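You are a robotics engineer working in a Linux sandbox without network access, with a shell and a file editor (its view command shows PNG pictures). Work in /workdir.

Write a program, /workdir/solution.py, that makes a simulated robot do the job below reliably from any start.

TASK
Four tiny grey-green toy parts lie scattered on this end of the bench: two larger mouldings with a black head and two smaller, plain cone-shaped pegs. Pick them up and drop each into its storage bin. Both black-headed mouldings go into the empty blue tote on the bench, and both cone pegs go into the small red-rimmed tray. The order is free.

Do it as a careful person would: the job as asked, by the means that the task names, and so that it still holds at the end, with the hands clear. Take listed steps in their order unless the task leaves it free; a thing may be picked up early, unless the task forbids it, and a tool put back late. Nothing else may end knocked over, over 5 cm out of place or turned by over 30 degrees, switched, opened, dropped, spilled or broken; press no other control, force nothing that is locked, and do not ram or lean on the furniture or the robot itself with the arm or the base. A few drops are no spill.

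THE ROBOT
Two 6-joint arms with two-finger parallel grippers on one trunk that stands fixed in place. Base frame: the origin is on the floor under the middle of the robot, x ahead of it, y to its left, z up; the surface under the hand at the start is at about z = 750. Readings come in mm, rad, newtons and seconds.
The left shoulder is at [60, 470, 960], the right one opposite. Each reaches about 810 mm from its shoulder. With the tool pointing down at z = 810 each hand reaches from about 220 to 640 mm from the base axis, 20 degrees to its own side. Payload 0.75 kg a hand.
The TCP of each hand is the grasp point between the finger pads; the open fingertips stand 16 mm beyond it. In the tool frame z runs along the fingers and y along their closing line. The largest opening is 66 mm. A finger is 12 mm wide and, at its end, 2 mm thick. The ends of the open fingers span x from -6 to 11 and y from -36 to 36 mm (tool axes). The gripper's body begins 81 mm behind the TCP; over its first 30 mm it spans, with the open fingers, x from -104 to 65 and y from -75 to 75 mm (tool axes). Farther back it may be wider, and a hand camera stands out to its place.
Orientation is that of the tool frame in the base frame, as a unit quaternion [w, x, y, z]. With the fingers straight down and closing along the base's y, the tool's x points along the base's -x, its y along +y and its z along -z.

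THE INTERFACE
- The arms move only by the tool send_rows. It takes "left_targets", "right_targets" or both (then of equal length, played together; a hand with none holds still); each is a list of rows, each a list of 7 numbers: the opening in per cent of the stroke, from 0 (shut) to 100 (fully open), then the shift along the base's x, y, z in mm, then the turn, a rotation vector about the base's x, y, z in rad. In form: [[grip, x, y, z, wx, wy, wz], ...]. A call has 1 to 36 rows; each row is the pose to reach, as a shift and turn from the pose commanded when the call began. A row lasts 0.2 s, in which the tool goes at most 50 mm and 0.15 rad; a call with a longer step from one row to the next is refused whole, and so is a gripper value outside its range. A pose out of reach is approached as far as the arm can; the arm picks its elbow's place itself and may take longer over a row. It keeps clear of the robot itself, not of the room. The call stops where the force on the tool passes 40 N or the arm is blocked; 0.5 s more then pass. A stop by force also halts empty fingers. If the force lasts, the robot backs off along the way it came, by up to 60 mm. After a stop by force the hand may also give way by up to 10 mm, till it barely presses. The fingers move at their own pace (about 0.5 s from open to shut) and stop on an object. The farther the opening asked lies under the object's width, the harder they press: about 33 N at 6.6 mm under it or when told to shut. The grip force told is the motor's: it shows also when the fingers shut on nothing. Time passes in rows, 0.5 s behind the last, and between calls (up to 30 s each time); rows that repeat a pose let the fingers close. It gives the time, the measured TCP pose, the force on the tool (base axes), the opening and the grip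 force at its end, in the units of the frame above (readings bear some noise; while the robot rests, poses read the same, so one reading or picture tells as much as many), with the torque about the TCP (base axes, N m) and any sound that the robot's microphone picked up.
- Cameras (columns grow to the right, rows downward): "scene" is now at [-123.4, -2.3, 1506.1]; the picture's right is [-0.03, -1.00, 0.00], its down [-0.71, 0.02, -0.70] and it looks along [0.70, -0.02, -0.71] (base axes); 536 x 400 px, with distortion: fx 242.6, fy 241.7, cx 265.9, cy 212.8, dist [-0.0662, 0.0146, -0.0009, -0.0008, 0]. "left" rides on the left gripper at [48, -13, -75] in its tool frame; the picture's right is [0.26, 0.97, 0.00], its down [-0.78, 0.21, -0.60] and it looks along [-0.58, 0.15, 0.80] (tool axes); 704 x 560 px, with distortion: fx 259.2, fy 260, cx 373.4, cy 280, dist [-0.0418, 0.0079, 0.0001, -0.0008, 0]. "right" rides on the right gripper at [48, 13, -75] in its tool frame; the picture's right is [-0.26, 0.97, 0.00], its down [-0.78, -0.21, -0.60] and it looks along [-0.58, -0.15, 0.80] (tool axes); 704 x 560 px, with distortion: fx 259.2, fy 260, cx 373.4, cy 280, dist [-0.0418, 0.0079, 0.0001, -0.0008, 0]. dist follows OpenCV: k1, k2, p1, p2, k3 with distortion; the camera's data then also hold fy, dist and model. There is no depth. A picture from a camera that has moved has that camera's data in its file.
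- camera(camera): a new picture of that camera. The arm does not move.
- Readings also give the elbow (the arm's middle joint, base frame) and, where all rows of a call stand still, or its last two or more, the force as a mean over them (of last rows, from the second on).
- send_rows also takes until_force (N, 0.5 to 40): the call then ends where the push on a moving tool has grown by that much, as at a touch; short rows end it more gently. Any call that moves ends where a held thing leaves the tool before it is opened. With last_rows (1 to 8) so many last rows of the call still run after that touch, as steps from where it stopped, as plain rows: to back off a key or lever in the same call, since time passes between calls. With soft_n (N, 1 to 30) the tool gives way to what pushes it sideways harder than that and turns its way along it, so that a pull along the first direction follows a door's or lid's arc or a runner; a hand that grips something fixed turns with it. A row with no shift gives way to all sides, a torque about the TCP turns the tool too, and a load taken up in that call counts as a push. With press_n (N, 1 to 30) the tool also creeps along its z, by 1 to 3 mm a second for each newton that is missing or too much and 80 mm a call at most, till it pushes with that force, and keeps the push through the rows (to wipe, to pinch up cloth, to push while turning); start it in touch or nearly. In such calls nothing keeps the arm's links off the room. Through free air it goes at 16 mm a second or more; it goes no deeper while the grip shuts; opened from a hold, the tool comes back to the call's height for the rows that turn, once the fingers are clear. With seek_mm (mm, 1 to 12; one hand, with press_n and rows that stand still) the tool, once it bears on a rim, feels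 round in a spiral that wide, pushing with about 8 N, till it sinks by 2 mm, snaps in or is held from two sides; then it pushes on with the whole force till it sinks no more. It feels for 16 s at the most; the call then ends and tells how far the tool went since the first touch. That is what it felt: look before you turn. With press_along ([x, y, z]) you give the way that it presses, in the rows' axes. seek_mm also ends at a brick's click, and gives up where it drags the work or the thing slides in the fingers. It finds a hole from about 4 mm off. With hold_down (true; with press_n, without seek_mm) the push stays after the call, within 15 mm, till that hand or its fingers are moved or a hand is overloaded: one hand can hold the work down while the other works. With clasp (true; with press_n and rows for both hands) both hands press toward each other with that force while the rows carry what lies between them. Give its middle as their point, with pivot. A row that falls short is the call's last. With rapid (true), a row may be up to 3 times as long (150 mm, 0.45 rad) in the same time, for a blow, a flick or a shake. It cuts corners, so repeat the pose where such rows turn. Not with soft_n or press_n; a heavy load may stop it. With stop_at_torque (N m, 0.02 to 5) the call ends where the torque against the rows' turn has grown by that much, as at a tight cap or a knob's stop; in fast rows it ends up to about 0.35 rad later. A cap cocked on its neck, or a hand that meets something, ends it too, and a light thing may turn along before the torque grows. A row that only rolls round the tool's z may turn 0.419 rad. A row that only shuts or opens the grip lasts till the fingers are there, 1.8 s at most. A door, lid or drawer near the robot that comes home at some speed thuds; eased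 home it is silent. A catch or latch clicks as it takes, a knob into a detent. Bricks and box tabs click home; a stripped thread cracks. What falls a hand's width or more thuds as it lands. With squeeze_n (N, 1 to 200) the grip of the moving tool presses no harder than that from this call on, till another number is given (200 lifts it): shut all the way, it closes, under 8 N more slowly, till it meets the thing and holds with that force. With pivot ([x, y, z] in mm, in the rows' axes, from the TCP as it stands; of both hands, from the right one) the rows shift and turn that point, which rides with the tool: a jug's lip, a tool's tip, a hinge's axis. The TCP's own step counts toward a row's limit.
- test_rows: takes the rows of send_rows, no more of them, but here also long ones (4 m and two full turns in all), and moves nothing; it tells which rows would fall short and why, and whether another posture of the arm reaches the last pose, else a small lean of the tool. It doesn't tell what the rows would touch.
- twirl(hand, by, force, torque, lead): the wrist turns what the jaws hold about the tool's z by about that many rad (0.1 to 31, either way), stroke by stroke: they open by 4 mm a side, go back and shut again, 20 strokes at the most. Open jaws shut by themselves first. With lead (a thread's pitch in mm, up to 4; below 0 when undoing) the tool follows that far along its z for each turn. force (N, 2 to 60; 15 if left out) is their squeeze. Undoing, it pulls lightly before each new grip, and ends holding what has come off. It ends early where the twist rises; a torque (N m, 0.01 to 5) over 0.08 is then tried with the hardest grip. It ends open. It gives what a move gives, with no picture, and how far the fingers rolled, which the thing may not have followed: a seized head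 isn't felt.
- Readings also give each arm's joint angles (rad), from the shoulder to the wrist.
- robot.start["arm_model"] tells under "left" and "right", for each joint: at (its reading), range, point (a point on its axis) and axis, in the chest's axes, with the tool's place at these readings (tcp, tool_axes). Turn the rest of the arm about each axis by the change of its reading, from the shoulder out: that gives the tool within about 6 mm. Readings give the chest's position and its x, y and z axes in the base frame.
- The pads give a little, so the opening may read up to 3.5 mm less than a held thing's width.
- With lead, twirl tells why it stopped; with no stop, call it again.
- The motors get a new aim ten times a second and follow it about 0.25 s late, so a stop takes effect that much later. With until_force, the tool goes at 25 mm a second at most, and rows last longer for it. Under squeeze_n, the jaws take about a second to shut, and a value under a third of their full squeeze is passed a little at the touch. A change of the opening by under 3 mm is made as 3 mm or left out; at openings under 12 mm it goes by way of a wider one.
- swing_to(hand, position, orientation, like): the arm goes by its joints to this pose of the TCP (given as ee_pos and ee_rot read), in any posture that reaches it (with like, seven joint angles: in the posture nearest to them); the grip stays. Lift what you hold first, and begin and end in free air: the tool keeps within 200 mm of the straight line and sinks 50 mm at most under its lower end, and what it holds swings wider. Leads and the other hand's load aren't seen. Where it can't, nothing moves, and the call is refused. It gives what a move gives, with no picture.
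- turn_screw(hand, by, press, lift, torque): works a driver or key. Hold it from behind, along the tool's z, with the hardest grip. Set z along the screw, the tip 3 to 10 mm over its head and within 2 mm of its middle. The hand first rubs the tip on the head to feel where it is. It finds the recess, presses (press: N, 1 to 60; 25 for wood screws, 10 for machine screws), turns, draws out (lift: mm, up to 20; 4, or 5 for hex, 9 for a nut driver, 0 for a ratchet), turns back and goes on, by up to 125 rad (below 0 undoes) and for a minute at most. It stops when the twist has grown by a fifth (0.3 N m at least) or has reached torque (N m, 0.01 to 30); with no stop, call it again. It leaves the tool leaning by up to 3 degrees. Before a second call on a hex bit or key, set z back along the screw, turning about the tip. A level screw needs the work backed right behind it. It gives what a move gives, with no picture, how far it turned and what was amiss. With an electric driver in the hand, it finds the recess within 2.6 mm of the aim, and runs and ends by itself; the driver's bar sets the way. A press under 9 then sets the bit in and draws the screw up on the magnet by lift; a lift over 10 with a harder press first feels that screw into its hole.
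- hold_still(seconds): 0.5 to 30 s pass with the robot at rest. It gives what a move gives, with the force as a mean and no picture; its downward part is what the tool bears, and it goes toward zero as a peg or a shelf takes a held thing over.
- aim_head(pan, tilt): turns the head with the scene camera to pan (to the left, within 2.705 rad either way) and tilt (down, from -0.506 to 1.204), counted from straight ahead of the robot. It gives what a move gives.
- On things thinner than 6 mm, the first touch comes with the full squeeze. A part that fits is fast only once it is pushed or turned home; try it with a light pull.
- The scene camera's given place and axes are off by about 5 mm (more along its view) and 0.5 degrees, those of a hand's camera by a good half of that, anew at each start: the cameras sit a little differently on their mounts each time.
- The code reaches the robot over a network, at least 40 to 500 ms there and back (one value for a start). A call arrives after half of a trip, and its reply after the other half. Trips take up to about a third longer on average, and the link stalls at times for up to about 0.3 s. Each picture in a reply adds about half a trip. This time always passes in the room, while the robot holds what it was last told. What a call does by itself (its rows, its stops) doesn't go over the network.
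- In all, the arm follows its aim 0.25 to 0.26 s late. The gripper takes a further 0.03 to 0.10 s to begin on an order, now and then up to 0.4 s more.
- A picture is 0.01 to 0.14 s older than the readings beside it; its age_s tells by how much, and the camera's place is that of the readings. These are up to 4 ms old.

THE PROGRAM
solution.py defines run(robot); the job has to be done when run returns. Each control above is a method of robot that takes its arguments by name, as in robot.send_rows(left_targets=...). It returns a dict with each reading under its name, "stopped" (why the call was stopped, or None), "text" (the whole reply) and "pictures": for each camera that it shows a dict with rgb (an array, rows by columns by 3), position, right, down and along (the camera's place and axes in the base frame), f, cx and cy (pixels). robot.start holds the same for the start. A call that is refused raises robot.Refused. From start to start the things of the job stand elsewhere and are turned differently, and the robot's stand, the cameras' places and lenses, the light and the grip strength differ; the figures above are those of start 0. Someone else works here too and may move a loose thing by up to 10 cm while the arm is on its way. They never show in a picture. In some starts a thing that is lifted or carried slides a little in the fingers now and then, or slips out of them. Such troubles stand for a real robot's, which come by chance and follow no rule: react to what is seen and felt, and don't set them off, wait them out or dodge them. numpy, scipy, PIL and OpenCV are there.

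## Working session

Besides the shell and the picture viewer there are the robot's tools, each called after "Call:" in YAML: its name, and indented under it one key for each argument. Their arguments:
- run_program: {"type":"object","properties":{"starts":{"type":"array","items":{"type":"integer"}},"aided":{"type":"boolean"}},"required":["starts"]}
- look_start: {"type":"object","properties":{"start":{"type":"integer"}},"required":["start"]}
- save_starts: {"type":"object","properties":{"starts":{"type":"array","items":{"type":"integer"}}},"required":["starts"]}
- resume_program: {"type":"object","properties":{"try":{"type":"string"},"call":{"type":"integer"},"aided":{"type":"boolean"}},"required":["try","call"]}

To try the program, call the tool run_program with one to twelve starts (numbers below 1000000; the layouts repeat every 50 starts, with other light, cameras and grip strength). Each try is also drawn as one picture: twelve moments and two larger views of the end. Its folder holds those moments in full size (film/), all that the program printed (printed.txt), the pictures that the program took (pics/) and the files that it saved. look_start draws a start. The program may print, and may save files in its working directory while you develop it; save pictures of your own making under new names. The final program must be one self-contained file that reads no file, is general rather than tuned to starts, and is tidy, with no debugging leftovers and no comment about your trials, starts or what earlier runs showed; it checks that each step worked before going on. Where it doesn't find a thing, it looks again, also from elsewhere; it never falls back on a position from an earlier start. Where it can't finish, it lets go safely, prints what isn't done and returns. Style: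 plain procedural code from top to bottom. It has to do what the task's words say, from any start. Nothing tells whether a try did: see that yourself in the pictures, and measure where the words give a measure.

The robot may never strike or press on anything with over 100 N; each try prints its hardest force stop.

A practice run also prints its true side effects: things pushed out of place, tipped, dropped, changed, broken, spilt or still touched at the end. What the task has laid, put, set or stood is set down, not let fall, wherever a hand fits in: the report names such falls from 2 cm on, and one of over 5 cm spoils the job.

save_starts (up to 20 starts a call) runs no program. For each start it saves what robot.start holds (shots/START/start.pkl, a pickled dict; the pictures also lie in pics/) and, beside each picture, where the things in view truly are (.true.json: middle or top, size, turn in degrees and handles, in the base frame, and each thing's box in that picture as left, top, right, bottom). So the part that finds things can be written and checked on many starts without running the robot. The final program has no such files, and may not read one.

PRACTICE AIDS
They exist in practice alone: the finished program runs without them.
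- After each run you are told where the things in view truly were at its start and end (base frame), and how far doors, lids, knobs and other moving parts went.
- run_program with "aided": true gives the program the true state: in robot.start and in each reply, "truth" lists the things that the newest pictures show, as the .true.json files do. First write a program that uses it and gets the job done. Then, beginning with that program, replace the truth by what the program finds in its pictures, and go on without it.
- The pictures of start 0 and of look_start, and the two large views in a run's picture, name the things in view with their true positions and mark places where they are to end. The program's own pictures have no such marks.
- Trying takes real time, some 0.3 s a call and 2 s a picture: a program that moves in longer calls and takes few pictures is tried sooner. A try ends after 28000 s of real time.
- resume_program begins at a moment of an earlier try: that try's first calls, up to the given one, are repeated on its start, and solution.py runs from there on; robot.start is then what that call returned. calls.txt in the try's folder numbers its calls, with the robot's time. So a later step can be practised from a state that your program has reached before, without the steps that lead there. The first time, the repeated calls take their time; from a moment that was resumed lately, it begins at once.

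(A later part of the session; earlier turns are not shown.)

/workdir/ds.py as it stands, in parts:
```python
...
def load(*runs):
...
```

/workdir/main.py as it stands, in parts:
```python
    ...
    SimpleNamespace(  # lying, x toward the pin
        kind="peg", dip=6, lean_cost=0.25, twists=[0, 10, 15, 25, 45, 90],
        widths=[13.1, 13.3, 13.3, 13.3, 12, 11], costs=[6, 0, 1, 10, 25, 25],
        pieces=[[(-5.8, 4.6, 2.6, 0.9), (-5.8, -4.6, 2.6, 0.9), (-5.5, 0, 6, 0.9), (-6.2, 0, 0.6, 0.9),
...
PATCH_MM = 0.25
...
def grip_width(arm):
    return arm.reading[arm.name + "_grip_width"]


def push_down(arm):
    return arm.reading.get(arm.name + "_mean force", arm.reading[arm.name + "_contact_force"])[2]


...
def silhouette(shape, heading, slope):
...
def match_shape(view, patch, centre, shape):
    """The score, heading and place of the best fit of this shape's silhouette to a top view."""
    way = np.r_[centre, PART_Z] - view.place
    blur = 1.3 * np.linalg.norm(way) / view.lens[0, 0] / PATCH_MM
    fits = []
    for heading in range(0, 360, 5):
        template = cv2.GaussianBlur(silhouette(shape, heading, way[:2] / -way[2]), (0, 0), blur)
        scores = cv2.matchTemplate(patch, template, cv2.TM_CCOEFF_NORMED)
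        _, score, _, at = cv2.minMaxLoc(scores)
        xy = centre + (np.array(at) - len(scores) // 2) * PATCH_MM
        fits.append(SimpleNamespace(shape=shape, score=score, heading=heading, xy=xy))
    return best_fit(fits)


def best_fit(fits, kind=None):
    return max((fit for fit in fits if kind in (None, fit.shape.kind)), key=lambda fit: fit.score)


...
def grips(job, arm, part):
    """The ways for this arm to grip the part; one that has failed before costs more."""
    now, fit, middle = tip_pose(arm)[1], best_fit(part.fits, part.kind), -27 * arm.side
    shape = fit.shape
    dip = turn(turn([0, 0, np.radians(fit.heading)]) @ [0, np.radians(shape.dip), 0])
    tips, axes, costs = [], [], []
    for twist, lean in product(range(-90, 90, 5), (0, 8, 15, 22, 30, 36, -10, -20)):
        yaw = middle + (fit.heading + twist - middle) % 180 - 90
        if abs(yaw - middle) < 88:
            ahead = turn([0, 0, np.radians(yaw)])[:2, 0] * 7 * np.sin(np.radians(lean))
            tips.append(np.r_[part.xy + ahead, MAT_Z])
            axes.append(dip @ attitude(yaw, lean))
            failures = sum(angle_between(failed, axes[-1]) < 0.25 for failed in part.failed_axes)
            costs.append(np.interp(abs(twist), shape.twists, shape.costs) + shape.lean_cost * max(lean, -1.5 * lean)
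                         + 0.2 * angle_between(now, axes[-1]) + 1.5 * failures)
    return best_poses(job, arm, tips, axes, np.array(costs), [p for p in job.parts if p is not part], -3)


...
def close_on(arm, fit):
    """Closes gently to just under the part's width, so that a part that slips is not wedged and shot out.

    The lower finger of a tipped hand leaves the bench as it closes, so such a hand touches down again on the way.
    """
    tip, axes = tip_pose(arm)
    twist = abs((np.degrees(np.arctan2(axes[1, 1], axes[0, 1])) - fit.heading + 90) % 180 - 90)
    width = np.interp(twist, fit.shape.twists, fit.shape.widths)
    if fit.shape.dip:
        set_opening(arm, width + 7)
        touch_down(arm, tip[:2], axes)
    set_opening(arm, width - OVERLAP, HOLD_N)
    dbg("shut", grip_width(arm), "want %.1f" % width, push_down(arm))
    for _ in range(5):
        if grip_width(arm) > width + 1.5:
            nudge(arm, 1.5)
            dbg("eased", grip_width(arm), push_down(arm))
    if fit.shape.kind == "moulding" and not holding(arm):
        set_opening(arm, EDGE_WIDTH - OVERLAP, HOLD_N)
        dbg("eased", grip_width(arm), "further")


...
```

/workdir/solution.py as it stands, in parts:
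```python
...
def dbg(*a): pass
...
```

```bash
cd /workdir && python3 - <<'E'
s=open('main.py').read()
s=s.replace('''        kind="peg", dip=6, lean_cost=0.25, twists=[0, 10, 15, 25, 45, 90],
        widths=[13.1, 13.3, 13.3, 13.3, 12, 11], costs=[6, 0, 1, 10, 25, 25],''','''        kind="peg", dip=6.3, lean_cost=0.25, twists=[0, 8, 12, 24, 45, 90],
        widths=[13.1, 13.3, 13.3, 13.3, 12, 11], costs=[5, 0, 2, 12, 25, 25],''')
s=s.replace('product(range(-90, 90, 5), (0, 8, 15, 22','product(range(-88, 90, 4), (0, 8, 15, 22')
old=s[s.index("    fits = []\n    for heading in range(0, 360, 5):"):s.index("def best_fit")]
new='''
    def fit_at(heading):
        template = cv2.GaussianBlur(silhouette(shape, heading, way[:2] / -way[2]), (0, 0), blur)
        scores = cv2.matchTemplate(patch, template, cv2.TM_CCOEFF_NORMED)
        _, score, _, at = cv2.minMaxLoc(scores)
        xy = centre + (np.array(at) - len(scores) // 2) * PATCH_MM
        return SimpleNamespace(shape=shape, score=score, heading=heading, xy=xy)

    rough = best_fit(map(fit_at, range(0, 360, 6))).heading
    return best_fit(map(fit_at, range(rough - 4, rough + 5, 2)))


'''
s=s.replace(old,new)
s=s.replace('''dbg("shut", grip_width(arm), "want %.1f" % width, push_down(arm))''','''dbg("shut", grip_width(arm), "want %.1f" % width, push_down(arm), "twist %.0f" % twist)''')
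open('main.py','w').write(s)
E
diff main_v15.py main.py; cat main.py rec.py > solution.py; cat t13.py | head -40; cat brief.py
```

```text
48,49c48,49
<         kind="peg", dip=4, lean_cost=0.25, twists=[0, 10, 25, 45, 90],
<         widths=[13.1, 13.3, 13.3, 12, 11], costs=[0, 2, 10, 25, 25],
---
>         kind="peg", dip=6.3, lean_cost=0.25, twists=[0, 8, 12, 24, 45, 90],
>         widths=[13.1, 13.3, 13.3, 13.3, 12, 11], costs=[5, 0, 2, 12, 25, 25],
349,350c349,350
<     fits = []
<     for heading in range(0, 360, 5):
---
> 
>     def fit_at(heading):
355,356c355,358
<         fits.append(SimpleNamespace(shape=shape, score=score, heading=heading, xy=xy))
<     return best_fit(fits)
---
>         return SimpleNamespace(shape=shape, score=score, heading=heading, xy=xy)
> 
>     rough = best_fit(map(fit_at, range(0, 360, 6))).heading
>     return best_fit(map(fit_at, range(rough - 4, rough + 5, 2)))
574c576
<     for twist, lean in product(range(-90, 90, 5), (0, 8, 15, 22, 30, 36, -10, -20)):
---
>     for twist, lean in product(range(-88, 90, 4), (0, 8, 15, 22, 30, 36, -10, -20)):
876,878c878,883
<     """Closes gently to just under the part's width, so that a part that slips is not wedged and shot out."""
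<     line = tip_pose(arm)[1][:, 1]
<     twist = abs((np.degrees(np.arctan2(line[1], line[0])) - fit.heading + 90) % 180 - 90)
---
>     """Closes gently to just under the part's width, so that a part that slips is not wedged and shot out.
> 
>     The lower finger of a tipped hand leaves the bench as it closes, so such a hand touches down again on the way.
>     """
>     tip, axes = tip_pose(arm)
>     twist = abs((np.degrees(np.arctan2(axes[1, 1], axes[0, 1])) - fit.heading + 90) % 180 - 90)
879a885,887
>     if fit.shape.dip:
>         set_opening(arm, width + 7)
>         touch_down(arm, tip[:2], axes)
881c889
<     dbg("shut", grip_width(arm), "want %.1f" % width, push_down(arm))
---
>     dbg("shut", grip_width(arm), "want %.1f" % width, push_down(arm), "twist %.0f" % twist)
# planning check on all true layouts
from lib import *
import json,glob,time
M,G=program(); np.set_printoptions(precision=0,suppress=True)
from scipy.spatial.transform import Rotation
def eul(a): return Rotation.from_matrix(a@M.DOWN.T).as_euler('ZYX',degrees=True)[:2]
for st in range(40):
    start=pickle.load(open('shots/%d/start.pkl'%st,'rb')); robot=SimpleNamespace(start=start)
    T=json.load(open(glob.glob('shots/%d/pics/*scene.true.json'%st)[0]))['things']
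    job=SimpleNamespace(robot=robot,arms=[M.new_arm(robot,'left',1),M.new_arm(robot,'right',-1)],bins=M.new_bins(),parts=[])
    for b in job.bins.values():
        t=[t for t in T if b.name in t['name']][0]; b.pose=np.r_[np.array(t['centre'][:2]),np.radians(t['yaw']+90)]
    for t in parts(T):
        kind='peg' if 'peg' in t['name'] else 'moulding'; sh=M.SHAPES[kind=='peg']
        job.parts.append(SimpleNamespace(kind=kind,xy=np.array(t['centre'][:2]),failed_axes=[],fits=[SimpleNamespace(shape=sh,score=1,heading=t['yaw']+(90 if kind=='peg' else 0))]))
    out=[]
    for p in job.parts:
        try: arm=M.choose_arm(job,p)
        except Exception as e: out.append('NONE'); continue
        g=M.grips(job,arm,p)[0]; e=M.bin_releases(job,arm,p)
        out.append('%s%s g%.0f/r%.0f/l%.0f e%s'%(p.kind[0],arm.name[0].upper(),g.cost,g.room,-eul(g.axes)[1],'%.0f/z%.0f'%(e[0].cost,e[0].tip[2]-756) if e else 'HANDOVER'))
    print(st,job.bins['moulding'].pose[:2],*out,sep=' | ')
import sys,re
for run in sys.argv[1:]:
    print('==',run); line=''; last=''
    for l in open(run+'/trace.txt'):
        w=l.split(); 
        if len(w)<2: continue
        k=w[1]
        if k=='blob':
            m=re.findall(r'[mps] (-?\d\.\d\d)',l); last=max(m) if (last=='' or w[0]!=lastn) else max(last,max(m)); lastn=w[0]
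        elif k=='FETCH':
            if line: print(line)
            line='%s %s %s'%(w[0],w[2][0],w[-1][0].upper())
        elif k=='grip':
            e=re.findall(r'\[([^\]]*)\]',l); p=e[0].split(); a=e[1].split(); line+=' | (%.0f,%.0f) y%.0f l%.0f'%(float(p[0]),float(p[1]),float(a[0]),-float(a[1]))
        elif k=='between': line+=' b%s(%s) %s,%s z%s'%(w[2][0],last,w[3],w[4],w[6])
        elif k=='shut': line+=' shut %s/%s'%(w[2],w[4])
        elif k=='eased': line+=' e'+w[2]
        elif k=='risen': line+=' r'+w[2]
        elif k=='end': line+=' END'
        elif k=='release': e=re.findall(r'\[([^\]]*)\]',l)[0].split(); line+=' rel z%.0f w%s'%(float(e[2]),w[-2])
        elif k=='PART':
            if 'PART'+w[0] not in line:
                if line: print(line)
                line='PART'+w[0]
            e=re.findall(r'\[([^\]]*)\]',l)[0].split(); line+=' %s(%.0f,%.0f)%s%s'%(w[2][0],float(e[0]),float(e[1]),w[w.index('lead')+1],'*' if 'stored' in l else '')
        elif k=='!!' and 'Done' not in l: line+=' !!'+' '.join(w[2:])[:70]
        elif 'sound' in l.lower() or 'Traceback' in l or 'Error' in l: line+=' '+l.strip()[:90]
    print(line)
```

Call:
run_program:
  starts: [51,52,53,55,58,59,60,62,64,65,68,100]
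  aided: true

```text
start 51: the program ran to its end; ended at 642 s after 400 calls; force stops 0; side effects: none; picture: runs/031_start51/film.png
truly, at the start (base frame, mm): black-headed moulding middle [374.0, -16.0, 757.0], turned -77.0 degrees; empty blue tote middle [526.0, -79.0, 786.0], turned -90.0 degrees; black-headed moulding middle [362.0, -115.0, 757.0], turned -104.0 degrees; cone peg middle [323.0, 180.0, 755.0], turned -90.0 degrees; small red tray middle [501.0, 212.0, 763.0], turned -90.0 degrees; cone peg middle [308.0, 254.0, 755.0], turned -20.0 degrees; red stop button of the right fume booth middle [458.0, 548.0, 985.0], slid to -0.0 (shut 0.0, open 4.0); green start button of the right fume booth middle [458.0, 554.0, 898.0], slid to -0.0 (shut 0.0, open 4.0); fan speed knob of the right fume booth middle [455.0, 548.0, 820.0], turned to 0.0 degrees (shut 0.0, open 120.0)
truly, at the end (base frame, mm): black-headed moulding middle [573.0, -90.0, 758.0], turned -82.0 degrees; empty blue tote middle [526.0, -79.0, 786.0], turned -90.0 degrees; cone peg middle [494.0, 154.0, 758.0], turned 167.0 degrees; small red tray middle [501.0, 212.0, 763.0], turned -90.0 degrees; cone peg middle [507.0, 297.0, 757.0], turned -17.0 degrees; steel paint mask with 4 windows middle [425.0, 710.0, 759.0], turned -90.0 degrees
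truly, parts that move: red stop button of the right fume booth slides from 0 (shut) to 4 (open) mm: -0 at the start, -0 to -0 on the way, -0 at the end; green start button of the right fume booth slides from 0 (shut) to 4 (open) mm: -0 at the start, -0 to -0 on the way, -0 at the end; fan speed knob of the right fume booth turns from 0 (shut) to 120 (open) degrees: 0 at the start, 0 to 0 on the way, 0 at the end
Putting a peg away: stopped in row 3 (left hand): the held thing left the tool; the commanded pose is now the measured one
Putting a peg away: stopped in row 4 (left hand): the held thing left the tool; the commanded pose is now the measured one
Putting a peg away: stopped in row 6 (left hand): the held thing left the tool; the commanded pose is now the measured one
Putting a peg away: stopped in row 6 (left hand): the held thing left the tool; the commanded pose is now the measured one
Done: 2 of 2 mouldings seen in the tote.
Done: 2 of 2 pegs seen in the tray.

start 52: the program ran to its end; ended at 419 s after 316 calls; force stops 0; side effects: none; picture: runs/031_start52/film.png
truly, at the start (base frame, mm): black-headed moulding middle [361.0, -69.0, 757.0], turned -77.0 degrees; empty blue tote middle [526.0, -79.0, 786.0], turned -90.0 degrees; black-headed moulding middle [352.0, -121.0, 757.0], turned 156.0 degrees; cone peg middle [323.0, 180.0, 755.0], turned -90.0 degrees; small red tray middle [501.0, 213.0, 763.0], turned -90.0 degrees; cone peg middle [308.0, 254.0, 755.0], turned -20.0 degrees; red stop button of the right fume booth middle [458.0, 548.0, 985.0], slid to -0.0 (shut 0.0, open 4.0)
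truly, at the end (base frame, mm): empty blue tote middle [526.0, -79.0, 786.0], turned -90.0 degrees; black-headed moulding middle [573.0, -89.0, 758.0], turned -177.0 degrees; cone peg middle [497.0, 180.0, 758.0], turned -17.0 degrees; small red tray middle [501.0, 213.0, 763.0], turned -90.0 degrees; cone peg middle [513.0, 235.0, 757.0], turned 172.0 degrees
truly, parts that move: red stop button of the right fume booth slides from 0 (shut) to 4 (open) mm: -0 at the start, -0 to -0 on the way, -0 at the end; green start button of the right fume booth slides from 0 (shut) to 4 (open) mm: -0 at the start, -0 to -0 on the way, -0 at the end; fan speed knob of the right fume booth turns from 0 (shut) to 120 (open) degrees: 0 at the start, 0 to 0 on the way, 0 at the end
Done: 2 of 2 mouldings seen in the tote.
Done: 2 of 2 pegs seen in the tray.

start 53: the program ran to its end; ended at 578 s after 443 calls; force stops 0; side effects: none; picture: runs/031_start53/film.png
truly, at the start (base frame, mm): black-headed moulding middle [286.0, 5.0, 757.0], turned -150.0 degrees; empty blue tote middle [526.0, -79.0, 786.0], turned -90.0 degrees; black-headed moulding middle [302.0, -62.0, 757.0], turned 174.0 degrees; cone peg middle [323.0, 180.0, 755.0], turned -90.0 degrees; small red tray middle [501.0, 213.0, 763.0], turned -90.0 degrees; cone peg middle [308.0, 254.0, 755.0], turned -20.0 degrees; red stop button of the right fume booth middle [458.0, 548.0, 985.0], slid to -0.0 (shut 0.0, open 4.0)
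truly, at the end (base frame, mm): empty blue tote middle [526.0, -79.0, 786.0], turned -90.0 degrees; black-headed moulding middle [567.0, -92.0, 759.0], turned -179.0 degrees; cone peg middle [499.0, 194.0, 758.0], turned 66.0 degrees; small red tray middle [501.0, 213.0, 763.0], turned -90.0 degrees; cone peg middle [493.0, 223.0, 758.0], turned -171.0 degrees; fan speed knob of the right fume booth middle [455.0, 548.0, 820.0], turned to 0.0 degrees (shut 0.0, open 120.0); steel paint mask with 4 windows middle [425.0, 710.0, 759.0], turned -90.0 degrees
truly, parts that move: red stop button of the right fume booth slides from 0 (shut) to 4 (open) mm: -0 at the start, -0 to -0 on the way, -0 at the end; green start button of the right fume booth slides from 0 (shut) to 4 (open) mm: -0 at the start, -0 to -0 on the way, -0 at the end; fan speed knob of the right fume booth turns from 0 (shut) to 120 (open) degrees: 0 at the start, 0 to 0 on the way, 0 at the end
Putting a peg away: stopped in row 4 (left hand): the held thing left the tool; the commanded pose is now the measured one
Done: 2 of 2 mouldings seen in the tote.
Done: 2 of 2 pegs seen in the tray.

start 55: the program ran to its end; ended at 402 s after 225 calls; force stops 0; side effects: none; picture: runs/031_start55/film.png
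truly, at the start (base frame, mm): black-headed moulding middle [276.0, 25.0, 757.0], turned -35.0 degrees; empty blue tote middle [476.0, -79.0, 786.0], turned -90.0 degrees; black-headed moulding middle [331.0, -30.0, 757.0], turned -10.0 degrees; cone peg middle [273.0, 180.0, 755.0], turned -90.0 degrees; small red tray middle [451.0, 212.0, 763.0], turned -90.0 degrees; cone peg middle [258.0, 254.0, 755.0], turned -20.0 degrees; red stop button of the right fume booth middle [408.0, 548.0, 985.0], slid to -0.0 (shut 0.0, open 4.0); green start button of the right fume booth middle [408.0, 554.0, 898.0], slid to -0.0 (shut 0.0, open 4.0); fan speed knob of the right fume booth middle [405.0, 548.0, 820.0], turned to 0.0 degrees (shut 0.0, open 120.0)
truly, at the end (base frame, mm): black-headed moulding middle [477.0, -91.0, 759.0], turned 78.0 degrees; empty blue tote middle [476.0, -79.0, 786.0], turned -90.0 degrees; cone peg middle [462.0, 187.0, 757.0], turned 82.0 degrees; small red tray middle [451.0, 212.0, 763.0], turned -90.0 degrees; cone peg middle [444.0, 223.0, 758.0], turned 4.0 degrees; green start button of the right fume booth middle [408.0, 554.0, 898.0], slid to -0.0 (shut 0.0, open 4.0); fan speed knob of the right fume booth middle [405.0, 548.0, 820.0], turned to 0.0 degrees (shut 0.0, open 120.0); steel paint mask with 4 windows middle [375.0, 710.0, 759.0], turned -90.0 degrees
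truly, parts that move: red stop button of the right fume booth slides from 0 (shut) to 4 (open) mm: -0 at the start, -0 to -0 on the way, -0 at the end; green start button of the right fume booth slides from 0 (shut) to 4 (open) mm: -0 at the start, -0 to -0 on the way, -0 at the end; fan speed knob of the right fume booth turns from 0 (shut) to 120 (open) degrees: 0 at the start, 0 to 0 on the way, 0 at the end
Done: 2 of 2 mouldings seen in the tote.
Done: 2 of 2 pegs seen in the tray.

start 58: the program ran to its end; ended at 352 s after 230 calls; force stops 0; side effects: none; picture: runs/031_start58/film.png
truly, at the start (base frame, mm): black-headed moulding middle [274.0, -127.0, 757.0], turned -58.0 degrees; empty blue tote middle [526.0, -79.0, 786.0], turned -90.0 degrees; black-headed moulding middle [355.0, -8.0, 757.0], turned -179.0 degrees; cone peg middle [323.0, 180.0, 755.0], turned -90.0 degrees; small red tray middle [501.0, 212.0, 763.0], turned -90.0 degrees; cone peg middle [308.0, 254.0, 755.0], turned -20.0 degrees; red stop button of the right fume booth middle [458.0, 548.0, 985.0], slid to -0.0 (shut 0.0, open 4.0); green start button of the right fume booth middle [458.0, 554.0, 898.0], slid to -0.0 (shut 0.0, open 4.0); fan speed knob of the right fume booth middle [455.0, 548.0, 820.0], turned to 0.0 degrees (shut 0.0, open 120.0)
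truly, at the end (base frame, mm): black-headed moulding middle [566.0, -89.0, 759.0], turned 8.0 degrees; empty blue tote middle [526.0, -79.0, 786.0], turned -90.0 degrees; cone peg middle [491.0, 179.0, 758.0], turned 7.0 degrees; small red tray middle [499.0, 214.0, 763.0], turned -90.0 degrees; cone peg middle [500.0, 218.0, 758.0], turned -12.0 degrees; fan speed knob of the right fume booth middle [455.0, 548.0, 820.0], turned to 0.0 degrees (shut 0.0, open 120.0); steel paint mask with 4 windows middle [425.0, 710.0, 759.0], turned -90.0 degrees
truly, parts that move: red stop button of the right fume booth slides from 0 (shut) to 4 (open) mm: -0 at the start, -0 to -0 on the way, -0 at the end; green start button of the right fume booth slides from 0 (shut) to 4 (open) mm: -0 at the start, -0 to -0 on the way, -0 at the end; fan speed knob of the right fume booth turns from 0 (shut) to 120 (open) degrees: 0 at the start, 0 to 0 on the way, 0 at the end
Done: 2 of 2 mouldings seen in the tote.
Done: 2 of 2 pegs seen in the tray.

start 59: the program ran to its end; ended at 405 s after 276 calls; force stops 0; side effects: none; picture: runs/031_start59/film.png
truly, at the start (base frame, mm): black-headed moulding middle [263.0, 76.0, 757.0], turned -79.0 degrees; empty blue tote middle [476.0, -29.0, 786.0], turned -90.0 degrees; black-headed moulding middle [252.0, -84.0, 757.0], turned 87.0 degrees; cone peg middle [273.0, 230.0, 755.0], turned -90.0 degrees; small red tray middle [451.0, 262.0, 763.0], turned -90.0 degrees; cone peg middle [258.0, 304.0, 755.0], turned -20.0 degrees; red stop button of the right fume booth middle [408.0, 598.0, 985.0], slid to -0.0 (shut 0.0, open 4.0); green start button of the right fume booth middle [408.0, 604.0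, 898.0], slid to -0.0 (shut 0.0, open 4.0); fan speed knob of the right fume booth middle [405.0, 598.0, 820.0], turned to 0.0 degrees (shut 0.0, open 120.0)
truly, at the end (base frame, mm): black-headed moulding middle [476.0, -49.0, 759.0], turned -94.0 degrees; empty blue tote middle [476.0, -29.0, 786.0], turned -90.0 degrees; cone peg middle [455.0, 232.0, 758.0], turned -150.0 degrees; small red tray middle [451.0, 262.0, 763.0], turned -90.0 degrees; cone peg middle [451.0, 260.0, 758.0], turned -16.0 degrees; red stop button of the right fume booth middle [408.0, 598.0, 985.0], slid to -0.0 (shut 0.0, open 4.0); green start button of the right fume booth middle [408.0, 604.0, 898.0], slid to -0.0 (shut 0.0, open 4.0); fan speed knob of the right fume booth middle [405.0, 598.0, 820.0], turned to 0.0 degrees (shut 0.0, open 120.0)
truly, parts that move: red stop button of the right fume booth slides from 0 (shut) to 4 (open) mm: -0 at the start, -0 to -0 on the way, -0 at the end; green start button of the right fume booth slides from 0 (shut) to 4 (open) mm: -0 at the start, -0 to -0 on the way, -0 at the end; fan speed knob of the right fume booth turns from 0 (shut) to 120 (open) degrees: 0 at the start, 0 to 0 on the way, 0 at the end
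Putting a moulding away: the right hand has no clear way there
Done: 2 of 2 mouldings seen in the tote.
Done: 2 of 2 pegs seen in the tray.

start 60: the program ran to its end; ended at 344 s after 244 calls; force stops 0; side effects: none; picture: runs/031_start60/film.png
truly, at the start (base frame, mm): black-headed moulding middle [364.0, -74.0, 757.0], turned 20.0 degrees; empty blue tote middle [526.0, -79.0, 786.0], turned -90.0 degrees; black-headed moulding middle [335.0, -36.0, 757.0], turned -173.0 degrees; cone peg middle [323.0, 180.0, 755.0], turned -90.0 degrees; small red tray middle [501.0, 213.0, 763.0], turned -90.0 degrees; cone peg middle [308.0, 254.0, 755.0], turned -20.0 degrees; red stop button of the right fume booth middle [458.0, 548.0, 985.0], slid to -0.0 (shut 0.0, open 4.0); green start button of the right fume booth middle [458.0, 554.0, 898.0], slid to -0.0 (shut 0.0, open 4.0); fan speed knob of the right fume booth middle [455.0, 548.0, 820.0], turned to 0.0 degrees (shut 0.0, open 120.0)
truly, at the end (base frame, mm): black-headed moulding middle [571.0, -81.0, 758.0], turned 3.0 degrees; empty blue tote middle [526.0, -79.0, 786.0], turned -90.0 degrees; cone peg middle [496.0, 263.0, 758.0], turned -149.0 degrees; small red tray middle [501.0, 213.0, 763.0], turned -90.0 degrees; cone peg middle [497.0, 211.0, 758.0], turned -17.0 degrees
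truly, parts that move: red stop button of the right fume booth slides from 0 (shut) to 4 (open) mm: -0 at the start, -0 to -0 on the way, -0 at the end; green start button of the right fume booth slides from 0 (shut) to 4 (open) mm: -0 at the start, -0 to -0 on the way, -0 at the end; fan speed knob of the right fume booth turns from 0 (shut) to 120 (open) degrees: 0 at the start, 0 to 0 on the way, 0 at the end
Done: 2 of 2 mouldings seen in the tote.
Done: 2 of 2 pegs seen in the tray.

start 62: the program ran to its end; ended at 338 s after 238 calls; force stops 0; side effects: none; picture: runs/031_start62/film.png
truly, at the start (base frame, mm): black-headed moulding middle [298.0, 96.0, 757.0], turned -99.0 degrees; empty blue tote middle [526.0, -79.0, 786.0], turned -90.0 degrees; black-headed moulding middle [305.0, 24.0, 757.0], turned 139.0 degrees; cone peg middle [323.0, 180.0, 755.0], turned -90.0 degrees; small red tray middle [501.0, 212.0, 763.0], turned -90.0 degrees; cone peg middle [308.0, 254.0, 755.0], turned -20.0 degrees; red stop button of the right fume booth middle [458.0, 548.0, 985.0], slid to -0.0 (shut 0.0, open 4.0); green start button of the right fume booth middle [458.0, 554.0, 898.0], slid to -0.0 (shut 0.0, open 4.0); fan speed knob of the right fume booth middle [455.0, 548.0, 820.0], turned to 0.0 degrees (shut 0.0, open 120.0)
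truly, at the end (base frame, mm): empty blue tote middle [526.0, -79.0, 786.0], turned -90.0 degrees; cone peg middle [498.0, 181.0, 758.0], turned 5.0 degrees; small red tray middle [500.0, 213.0, 763.0], turned -90.0 degrees; cone peg middle [506.0, 221.0, 758.0], turned -9.0 degrees; fan speed knob of the right fume booth middle [455.0, 548.0, 820.0], turned to 0.0 degrees (shut 0.0, open 120.0); steel paint mask with 4 windows middle [425.0, 710.0, 759.0], turned -90.0 degrees
truly, parts that move: red stop button of the right fume booth slides from 0 (shut) to 4 (open) mm: -0 at the start, -0 to -0 on the way, -0 at the end; green start button of the right fume booth slides from 0 (shut) to 4 (open) mm: -0 at the start, -0 to -0 on the way, -0 at the end; fan speed knob of the right fume booth turns from 0 (shut) to 120 (open) degrees: 0 at the start, 0 to 0 on the way, 0 at the end
Done: 2 of 2 mouldings seen in the tote.
Done: 2 of 2 pegs seen in the tray.

start 64: the program ran to its end; ended at 536 s after 400 calls; force stops 0; side effects: none; picture: runs/031_start64/film.png
truly, at the start (base frame, mm): black-headed moulding middle [330.0, 75.0, 757.0], turned -123.0 degrees; empty blue tote middle [526.0, -79.0, 786.0], turned -90.0 degrees; black-headed moulding middle [358.0, -94.0, 757.0], turned -140.0 degrees; cone peg middle [323.0, 180.0, 755.0], turned -90.0 degrees; small red tray middle [501.0, 212.0, 763.0], turned -90.0 degrees; cone peg middle [308.0, 254.0, 755.0], turned -20.0 degrees; red stop button of the right fume booth middle [458.0, 548.0, 985.0], slid to -0.0 (shut 0.0, open 4.0); green start button of the right fume booth middle [458.0, 554.0, 898.0], slid to -0.0 (shut 0.0, open 4.0); fan speed knob of the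 right fume booth middle [455.0, 548.0, 820.0], turned to 0.0 degrees (shut 0.0, open 120.0)
truly, at the end (base frame, mm): empty blue tote middle [526.0, -79.0, 786.0], turned -90.0 degrees; black-headed moulding middle [571.0, -86.0, 758.0], turned -174.0 degrees; cone peg middle [502.0, 247.0, 758.0], turned 161.0 degrees; small red tray middle [501.0, 212.0, 763.0], turned -90.0 degrees; cone peg middle [485.0, 199.0, 758.0], turned 146.0 degrees; red stop button of the right fume booth middle [458.0, 548.0, 985.0], slid to -0.0 (shut 0.0, open 4.0)
truly, parts that move: red stop button of the right fume booth slides from 0 (shut) to 4 (open) mm: -0 at the start, -0 to -0 on the way, -0 at the end; green start button of the right fume booth slides from 0 (shut) to 4 (open) mm: -0 at the start, -0 to -0 on the way, -0 at the end; fan speed knob of the right fume booth turns from 0 (shut) to 120 (open) degrees: 0 at the start, 0 to 0 on the way, 0 at the end
Putting a peg away: stopped in row 11 (left hand): the held thing left the tool; the commanded pose is now the measured one
Putting a peg away: stopped in row 7 (left hand): the held thing left the tool; the commanded pose is now the measured one
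Putting a peg away: stopped in row 10 (left hand): the held thing left the tool; the commanded pose is now the measured one
Done: 2 of 2 mouldings seen in the tote.
Done: 2 of 2 pegs seen in the tray.

start 65: the program ran to its end; ended at 532 s after 408 calls; force stops 0; side effects: none; picture: runs/031_start65/film.png
truly, at the start (base frame, mm): black-headed moulding middle [295.0, -55.0, 757.0], turned 23.0 degrees; empty blue tote middle [526.0, -79.0, 786.0], turned -90.0 degrees; black-headed moulding middle [361.0, -1.0, 757.0], turned -85.0 degrees; cone peg middle [323.0, 180.0, 755.0], turned -90.0 degrees; small red tray middle [501.0, 213.0, 763.0], turned -90.0 degrees; cone peg middle [308.0, 254.0, 755.0], turned -20.0 degrees; red stop button of the right fume booth middle [458.0, 548.0, 985.0], slid to -0.0 (shut 0.0, open 4.0); green start button of the right fume booth middle [458.0, 554.0, 898.0], slid to -0.0 (shut 0.0, open 4.0); fan speed knob of the right fume booth middle [455.0, 548.0, 820.0], turned to 0.0 degrees (shut 0.0, open 120.0)
truly, at the end (base frame, mm): empty blue tote middle [526.0, -79.0, 786.0], turned -90.0 degrees; cone peg middle [500.0, 212.0, 758.0], turned -12.0 degrees; small red tray middle [501.0, 213.0, 763.0], turned -90.0 degrees; cone peg middle [502.0, 267.0, 758.0], turned -32.0 degrees; fan speed knob of the right fume booth middle [455.0, 548.0, 820.0], turned to 0.0 degrees (shut 0.0, open 120.0); steel paint mask with 4 windows middle [425.0, 710.0, 759.0], turned -90.0 degrees
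truly, parts that move: red stop button of the right fume booth slides from 0 (shut) to 4 (open) mm: -0 at the start, -0 to -0 on the way, -0 at the end; green start button of the right fume booth slides from 0 (shut) to 4 (open) mm: -0 at the start, -0 to -0 on the way, -0 at the end; fan speed knob of the right fume booth turns from 0 (shut) to 120 (open) degrees: 0 at the start, 0 to 0 on the way, 0 at the end
Putting a peg away: stopped in row 6 (left hand): the held thing left the tool; the commanded pose is now the measured one
Done: 2 of 2 mouldings seen in the tote.
Done: 2 of 2 pegs seen in the tray.

start 68: the program ran to its end; ended at 317 s after 227 calls; force stops 0; side effects: none; picture: runs/031_start68/film.png
truly, at the start (base frame, mm): black-headed moulding middle [305.0, -19.0, 757.0], turned -89.0 degrees; empty blue tote middle [526.0, -79.0, 786.0], turned -90.0 degrees; black-headed moulding middle [395.0, -102.0, 757.0], turned -167.0 degrees; cone peg middle [323.0, 180.0, 755.0], turned -90.0 degrees; small red tray middle [501.0, 212.0, 763.0], turned -90.0 degrees; cone peg middle [308.0, 254.0, 755.0], turned -20.0 degrees; red stop button of the right fume booth middle [458.0, 548.0, 985.0], slid to -0.0 (shut 0.0, open 4.0); green start button of the right fume booth middle [458.0, 554.0, 898.0], slid to -0.0 (shut 0.0, open 4.0)
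truly, at the end (base frame, mm): empty blue tote middle [526.0, -79.0, 786.0], turned -90.0 degrees; black-headed moulding middle [570.0, -92.0, 758.0], turned -179.0 degrees; cone peg middle [487.0, 178.0, 758.0], turned 138.0 degrees; small red tray middle [501.0, 212.0, 763.0], turned -90.0 degrees; cone peg middle [504.0, 221.0, 758.0], turned -7.0 degrees
truly, parts that move: red stop button of the right fume booth slides from 0 (shut) to 4 (open) mm: -0 at the start, -0 to -0 on the way, -0 at the end; green start button of the right fume booth slides from 0 (shut) to 4 (open) mm: -0 at the start, -0 to -0 on the way, -0 at the end; fan speed knob of the right fume booth turns from 0 (shut) to 120 (open) degrees: 0 at the start, 0 to 0 on the way, 0 at the end
Done: 2 of 2 mouldings seen in the tote.
Done: 2 of 2 pegs seen in the tray.

start 100: the program ran to its end; ended at 380 s after 227 calls; force stops 0; side effects: none; picture: runs/031_start100/film.png
truly, at the start (base frame, mm): black-headed moulding middle [416.0, 101.0, 757.0], turned -11.0 degrees; empty blue tote middle [526.0, -79.0, 786.0], turned -90.0 degrees; black-headed moulding middle [385.0, -114.0, 757.0], turned -48.0 degrees; cone peg middle [323.0, 180.0, 755.0], turned -90.0 degrees; small red tray middle [501.0, 213.0, 763.0], turned -90.0 degrees; cone peg middle [308.0, 254.0, 755.0], turned -20.0 degrees; red stop button of the right fume booth middle [458.0, 548.0, 985.0], slid to -0.0 (shut 0.0, open 4.0); green start button of the right fume booth middle [458.0, 554.0, 898.0], slid to -0.0 (shut 0.0, open 4.0); fan speed knob of the right fume booth middle [455.0, 548.0, 820.0], turned to 0.0 degrees (shut 0.0, open 120.0)
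truly, at the end (base frame, mm): empty blue tote middle [526.0, -79.0, 786.0], turned -90.0 degrees; black-headed moulding middle [570.0, -81.0, 758.0], turned 0.0 degrees; cone peg middle [502.0, 225.0, 758.0], turned -11.0 degrees; small red tray middle [501.0, 213.0, 763.0], turned -90.0 degrees; cone peg middle [519.0, 240.0, 757.0], turned -135.0 degrees
truly, parts that move: red stop button of the right fume booth slides from 0 (shut) to 4 (open) mm: -0 at the start, -0 to -0 on the way, -0 at the end; green start button of the right fume booth slides from 0 (shut) to 4 (open) mm: -0 at the start, -0 to -0 on the way, -0 at the end; fan speed knob of the right fume booth turns from 0 (shut) to 120 (open) degrees: 0 at the start, 0 to 0 on the way, 0 at the end
Putting a peg away: stopped in row 10 (left hand): the held thing left the tool; the commanded pose is now the measured one
Putting a moulding away: it is not seen where it was let go
Done: 2 of 2 mouldings seen in the tote.
Done: 2 of 2 pegs seen in the tray.
```

```bash
cd /workdir && cat > slips.py <<'E'
import pickle,sys,numpy as np
from scipy.spatial.transform import Rotation
np.set_printoptions(precision=1,suppress=True,linewidth=220)
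for run in sys.argv[1:]:
    L=pickle.load(open(run+'/log.pkl','rb'))
    tr=open(run+'/trace.txt').read().split('\n')
    shuts=[(int(l.split()[0]),l) for l in tr if ' shut ' in l]
    for i,l in shuts:
        name='left' if 'left_targets' in L[i][1] else 'right'
        def st(j):
            r=L[j][2]; p=np.array(r[name+'_ee_pos']); w,x,y,z=r[name+'_ee_rot']; A=Rotation.from_quat([x,y,z,w]).as_matrix(); p=p+A@[3.5,0,15.5]
            ps=[t for t in r.get('truth',[]) if 'peg' in t['name'] or 'mould' in t['name']]
            if not ps: return p,None
            return p,min(ps,key=lambda t:np.linalg.norm(t['centre']-p))
        p,t=st(i); out=[]
        if t is None or 'peg' not in t['name']: continue
        for j in range(i,len(L)):
            n,k,r=L[j]
            if n!='send_rows': continue
            if k[name+'_targets'][-1][0]>35: out.append('OPEN z%.0f'%st(j)[1]['centre'][2]); break
            p,t=st(j); out.append('[%.0f t%d w%.1f f%.1f]'%(t['centre'][2],t['tilt'],r[name+'_grip_width'],r[name+'_finger_force'])+(' LOST tipz %.0f at %s'%(p[2],t['centre']) if r['stopped'] else ''))
            if r['stopped']: break
        print(run[9:],i,l.split('twist')[1],' '.join(out))
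E
python3 slips.py runs/031* | cut -c1-330
```

```text
start100 57  8 [755 t82 w13.1 f2.5] [766 t82 w13.1 f1.9] [810 t83 w13.1 f2.1] [757 t80 w12.0 f0.1] LOST tipz 822 at [519.0, 240.0, 757.0]
start100 100  8 [756 t77 w13.1 f2.6] [764 t76 w13.1 f2.9] [814 t76 w13.1 f2.2] [821 t91 w13.1 f2.6] [816 t88 w13.1 f1.7] [789 t88 w13.1 f2.4] [771 t87 w13.1 f2.1] [762 t88 w13.1 f1.5] OPEN z758
start51 55  8 [755 t82 w13.0 f3.3] [765 t82 w13.0 f3.5] [810 t82 w13.0 f2.7] [832 t86 w13.0 f3.4] [757 t81 w11.7 f0.0] LOST tipz 820 at [507.0, 297.0, 757.0]
start51 99  8 [755 t82 w13.0 f3.6] [763 t80 w13.0 f2.4] [813 t80 w13.0 f2.8] [756 t78 w12.0 f0.1] LOST tipz 830 at [377.0, 187.0, 756.0]
start51 256  80 [756 t77 w7.8 f18.6] [758 t75 w7.8 f18.7] [813 t75 w7.8 f19.3] [755 t82 w7.8 f0.2] LOST tipz 836 at [360.0, 204.0, 755.0]
start51 318  10 [755 t82 w11.4 f0.0] [755 t82 w11.4 f0.0] OPEN z755
start51 362  6 [755 t83 w13.0 f2.9] [760 t81 w13.0 f3.0] [816 t81 w13.0 f2.8] [839 t91 w13.0 f2.8] [823 t89 w13.0 f3.1] [758 t82 w12.0 f0.1] LOST tipz 786 at [494.0, 154.0, 758.0]
start52 54  8 [755 t82 w12.0 f0.1] [755 t82 w12.0 f0.1] OPEN z755
start52 93  10 [757 t71 w13.7 f1.8] [771 t72 w13.7 f1.8] [811 t73 w13.7 f1.9] [824 t90 w13.1 f2.5] [819 t93 w13.1 f3.3] [792 t93 w13.1 f2.9] [771 t93 w13.1 f3.2] [767 t93 w13.1 f3.0] OPEN z757
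start52 146  6 [755 t82 w9.9 f0.2] [755 t82 w11.2 f0.1] OPEN z755
start52 188  8 [756 t77 w13.5 f4.4] [762 t76 w13.5 f4.1] [815 t75 w13.5 f4.7] [826 t98 w13.1 f3.5] [816 t97 w13.1 f3.1] [790 t97 w13.1 f3.5] [770 t97 w13.1 f2.7] [763 t97 w13.1 f2.8] OPEN z758
start53 56  8 [755 t82 w11.2 f0.0] [755 t82 w11.2 f0.1] OPEN z755
start53 92  10 [755 t82 w11.0 f0.0] [755 t82 w11.0 f0.1] OPEN z755
start53 124  8 [758 t70 w13.1 f4.2] [769 t70 w13.1 f3.7] [814 t70 w13.1 f3.9] [826 t77 w13.1 f3.5] [823 t78 w13.1 f3.7] [788 t78 w13.1 f3.4] [771 t78 w13.1 f4.5] [765 t78 w13.1 f4.2] OPEN z758
start53 173  8 [755 t82 w11.4 f0.1] [755 t82 w11.4 f0.0] OPEN z755
start53 212  8 [755 t82 w10.7 f0.0] [755 t82 w10.7 f0.1] OPEN z755
start53 254  8 [755 t82 w13.0 f4.0] [760 t78 w13.0 f4.0] [811 t78 w13.0 f4.6] [758 t82 w11.5 f0.1] LOST tipz 827 at [493.0, 223.0, 758.0]
start53 402  8 [757 t68 w13.3 f4.4] [769 t68 w13.3 f4.2] [813 t69 w13.3 f4.3] [824 t72 w13.3 f3.9] [821 t73 w13.3 f3.7] [786 t74 w13.3 f4.6] [769 t74 w13.3 f4.2] [766 t74 w13.3 f4.1] OPEN z758
start55 53  8 [755 t81 w13.7 f3.6] [769 t82 w13.7 f3.2] [813 t82 w13.7 f4.3] [821 t85 w13.7 f4.2] [791 t85 w13.7 f3.5] [771 t86 w13.7 f3.4] [766 t86 w13.7 f3.8] OPEN z758
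start55 100  10 [757 t72 w13.3 f4.5] [766 t71 w13.3 f3.8] [816 t71 w13.3 f4.7] [826 t81 w13.3 f4.2] [792 t78 w13.3 f4.2] [772 t78 w13.3 f4.1] [765 t78 w13.3 f4.4] OPEN z757
start58 56  8 [755 t82 w13.2 f2.1] [767 t84 w13.2 f2.1] [809 t84 w13.2 f2.4] [825 t88 w13.2 f1.6] [816 t89 w13.2 f2.3] [792 t89 w13.2 f1.9] [769 t89 w13.2 f1.5] [763 t89 w13.2 f2.3] OPEN z758
start58 107  6 [755 t82 w13.0 f2.8] [762 t80 w13.0 f3.6] [812 t80 w13.0 f2.8] [828 t91 w13.0 f2.9] [812 t89 w13.0 f2.7] [793 t88 w13.0 f2.4] [769 t88 w13.0 f3.7] [762 t88 w13.0 f2.9] OPEN z758
start59 52  10 [757 t73 w13.7 f2.5] [771 t74 w13.7 f2.8] [813 t74 w13.7 f2.5] [821 t79 w13.7 f2.6] [790 t80 w13.7 f3.2] [771 t80 w13.7 f3.4] [764 t80 w13.7 f3.1] OPEN z758
start59 99  10 [758 t71 w13.3 f2.2] [768 t70 w13.3 f2.1] [814 t70 w13.3 f1.8] [827 t79 w13.3 f2.2] [819 t78 w13.3 f1.8] [790 t78 w13.3 f2.5] [771 t78 w13.3 f2.5] [766 t78 w13.3 f1.5] OPEN z758
start60 53  8 [755 t82 w12.9 f3.6] [764 t83 w12.9 f3.7] [813 t83 w12.9 f3.7] [814 t88 w12.9 f4.3] [815 t88 w12.9 f3.7] [789 t88 w12.9 f3.7] [770 t88 w12.9 f3.6] [762 t88 w12.9 f4.5] OPEN z758
start60 107  8 [758 t66 w13.3 f3.8] [764 t65 w13.3 f3.1] [814 t65 w13.3 f3.2] [823 t77 w13.3 f4.0] [819 t74 w13.3 f3.9] [792 t73 w13.3 f3.1] [770 t73 w13.3 f3.2] [765 t73 w13.3 f3.8] OPEN z758
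start62 53  8 [755 t81 w13.0 f3.4] [764 t82 w13.0 f3.6] [813 t82 w13.0 f3.8] [828 t87 w13.0 f4.0] [817 t88 w13.0 f3.7] [787 t88 w13.0 f3.6] [769 t88 w13.0 f3.3] [763 t88 w13.0 f3.5] OPEN z757
start62 99  6 [755 t81 w13.0 f4.0] [761 t80 w13.0 f3.8] [813 t80 w13.0 f3.1] [835 t90 w13.0 f3.6] [808 t89 w13.0 f3.6] [799 t87 w13.0 f3.8] [766 t88 w13.0 f3.5] [763 t88 w13.0 f3.4] OPEN z758
start64 55  10 [755 t82 w10.6 f0.0] [755 t82 w11.2 f0.0] OPEN z755
start64 86  10 [759 t61 w13.7 f1.2] [771 t62 w13.7 f1.7] [815 t62 w13.7 f1.3] [758 t83 w11.5 f0.1] LOST tipz 825 at [485.0, 199.0, 758.0]
start64 123  6 [755 t83 w13.1 f2.0] [764 t82 w13.1 f2.6] [811 t82 w13.1 f2.2] [758 t83 w11.4 f0.0] LOST tipz 825 at [485.0, 199.0, 758.0]
start64 286  6 [755 t83 w13.0 f2.8] [761 t82 w13.0 f3.5] [813 t82 w13.0 f3.0] [758 t83 w11.8 f0.0] LOST tipz 828 at [485.0, 199.0, 758.0]
start64 355  10 [759 t58 w13.4 f1.8] [772 t58 w13.4 f1.9] [816 t58 w13.4 f2.2] [831 t64 w13.4 f1.8] [821 t64 w13.4 f2.2] [795 t64 w13.4 f1.2] [773 t64 w13.4 f1.7] [766 t64 w13.4 f1.7] OPEN z758
start65 55  6 [755 t82 w12.2 f0.1] [755 t82 w12.2 f0.0] OPEN z755
start65 93  8 [755 t83 w13.1 f2.3] [760 t168 w12.2 f0.1] LOST tipz 765 at [294.0, 253.0, 760.0]
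start65 132  8 [757 t93 w13.1 f2.8] [763 t91 w13.1 f3.0] [814 t91 w13.1 f2.6] [832 t91 w13.1 f3.6] [820 t89 w13.1 f3.0] [787 t88 w13.1 f2.8] [770 t88 w13.1 f3.1] [761 t88 w13.1 f2.7] OPEN z758
start65 297  10 [755 t82 w12.0 f0.1] [755 t82 w12.0 f0.0] OPEN z755
start65 335  8 [760 t180 w12.2 f0.0] [760 t180 w12.2 f0.2] OPEN z760
start65 368  4 [760 t180 w14.5 f1.0] [760 t180 w10.8 f1.1] [760 t178 w5.1 f2.7] [772 t170 w5.1 f3.1] [819 t170 w5.1 f2.7] [832 t171 w5.1 f3.4] [824 t171 w5.1 f2.9] [799 t171 w5.1 f2.6] [777 t171 w5.1 f3.3] [773 t171 w5.1 f3.2] OPEN z758
start68 54  8 [756 t84 w13.1 f3.2] [766 t84 w13.1 f3.7] [809 t85 w13.1 f3.2] [823 t90 w13.1 f4.0] [816 t90 w13.1 f4.2] [788 t90 w13.1 f3.5] [769 t89 w13.1 f3.3] [762 t90 w13.1 f3.6] OPEN z758
start68 101  8 [759 t64 w13.1 f3.8] [765 t63 w13.1 f4.9] [813 t63 w13.1 f4.3] [828 t74 w13.1 f4.7] [823 t71 w13.1 f4.7] [786 t71 w13.1 f4.4] [769 t72 w13.1 f4.6] [765 t71 w13.1 f4.8] OPEN z758
```

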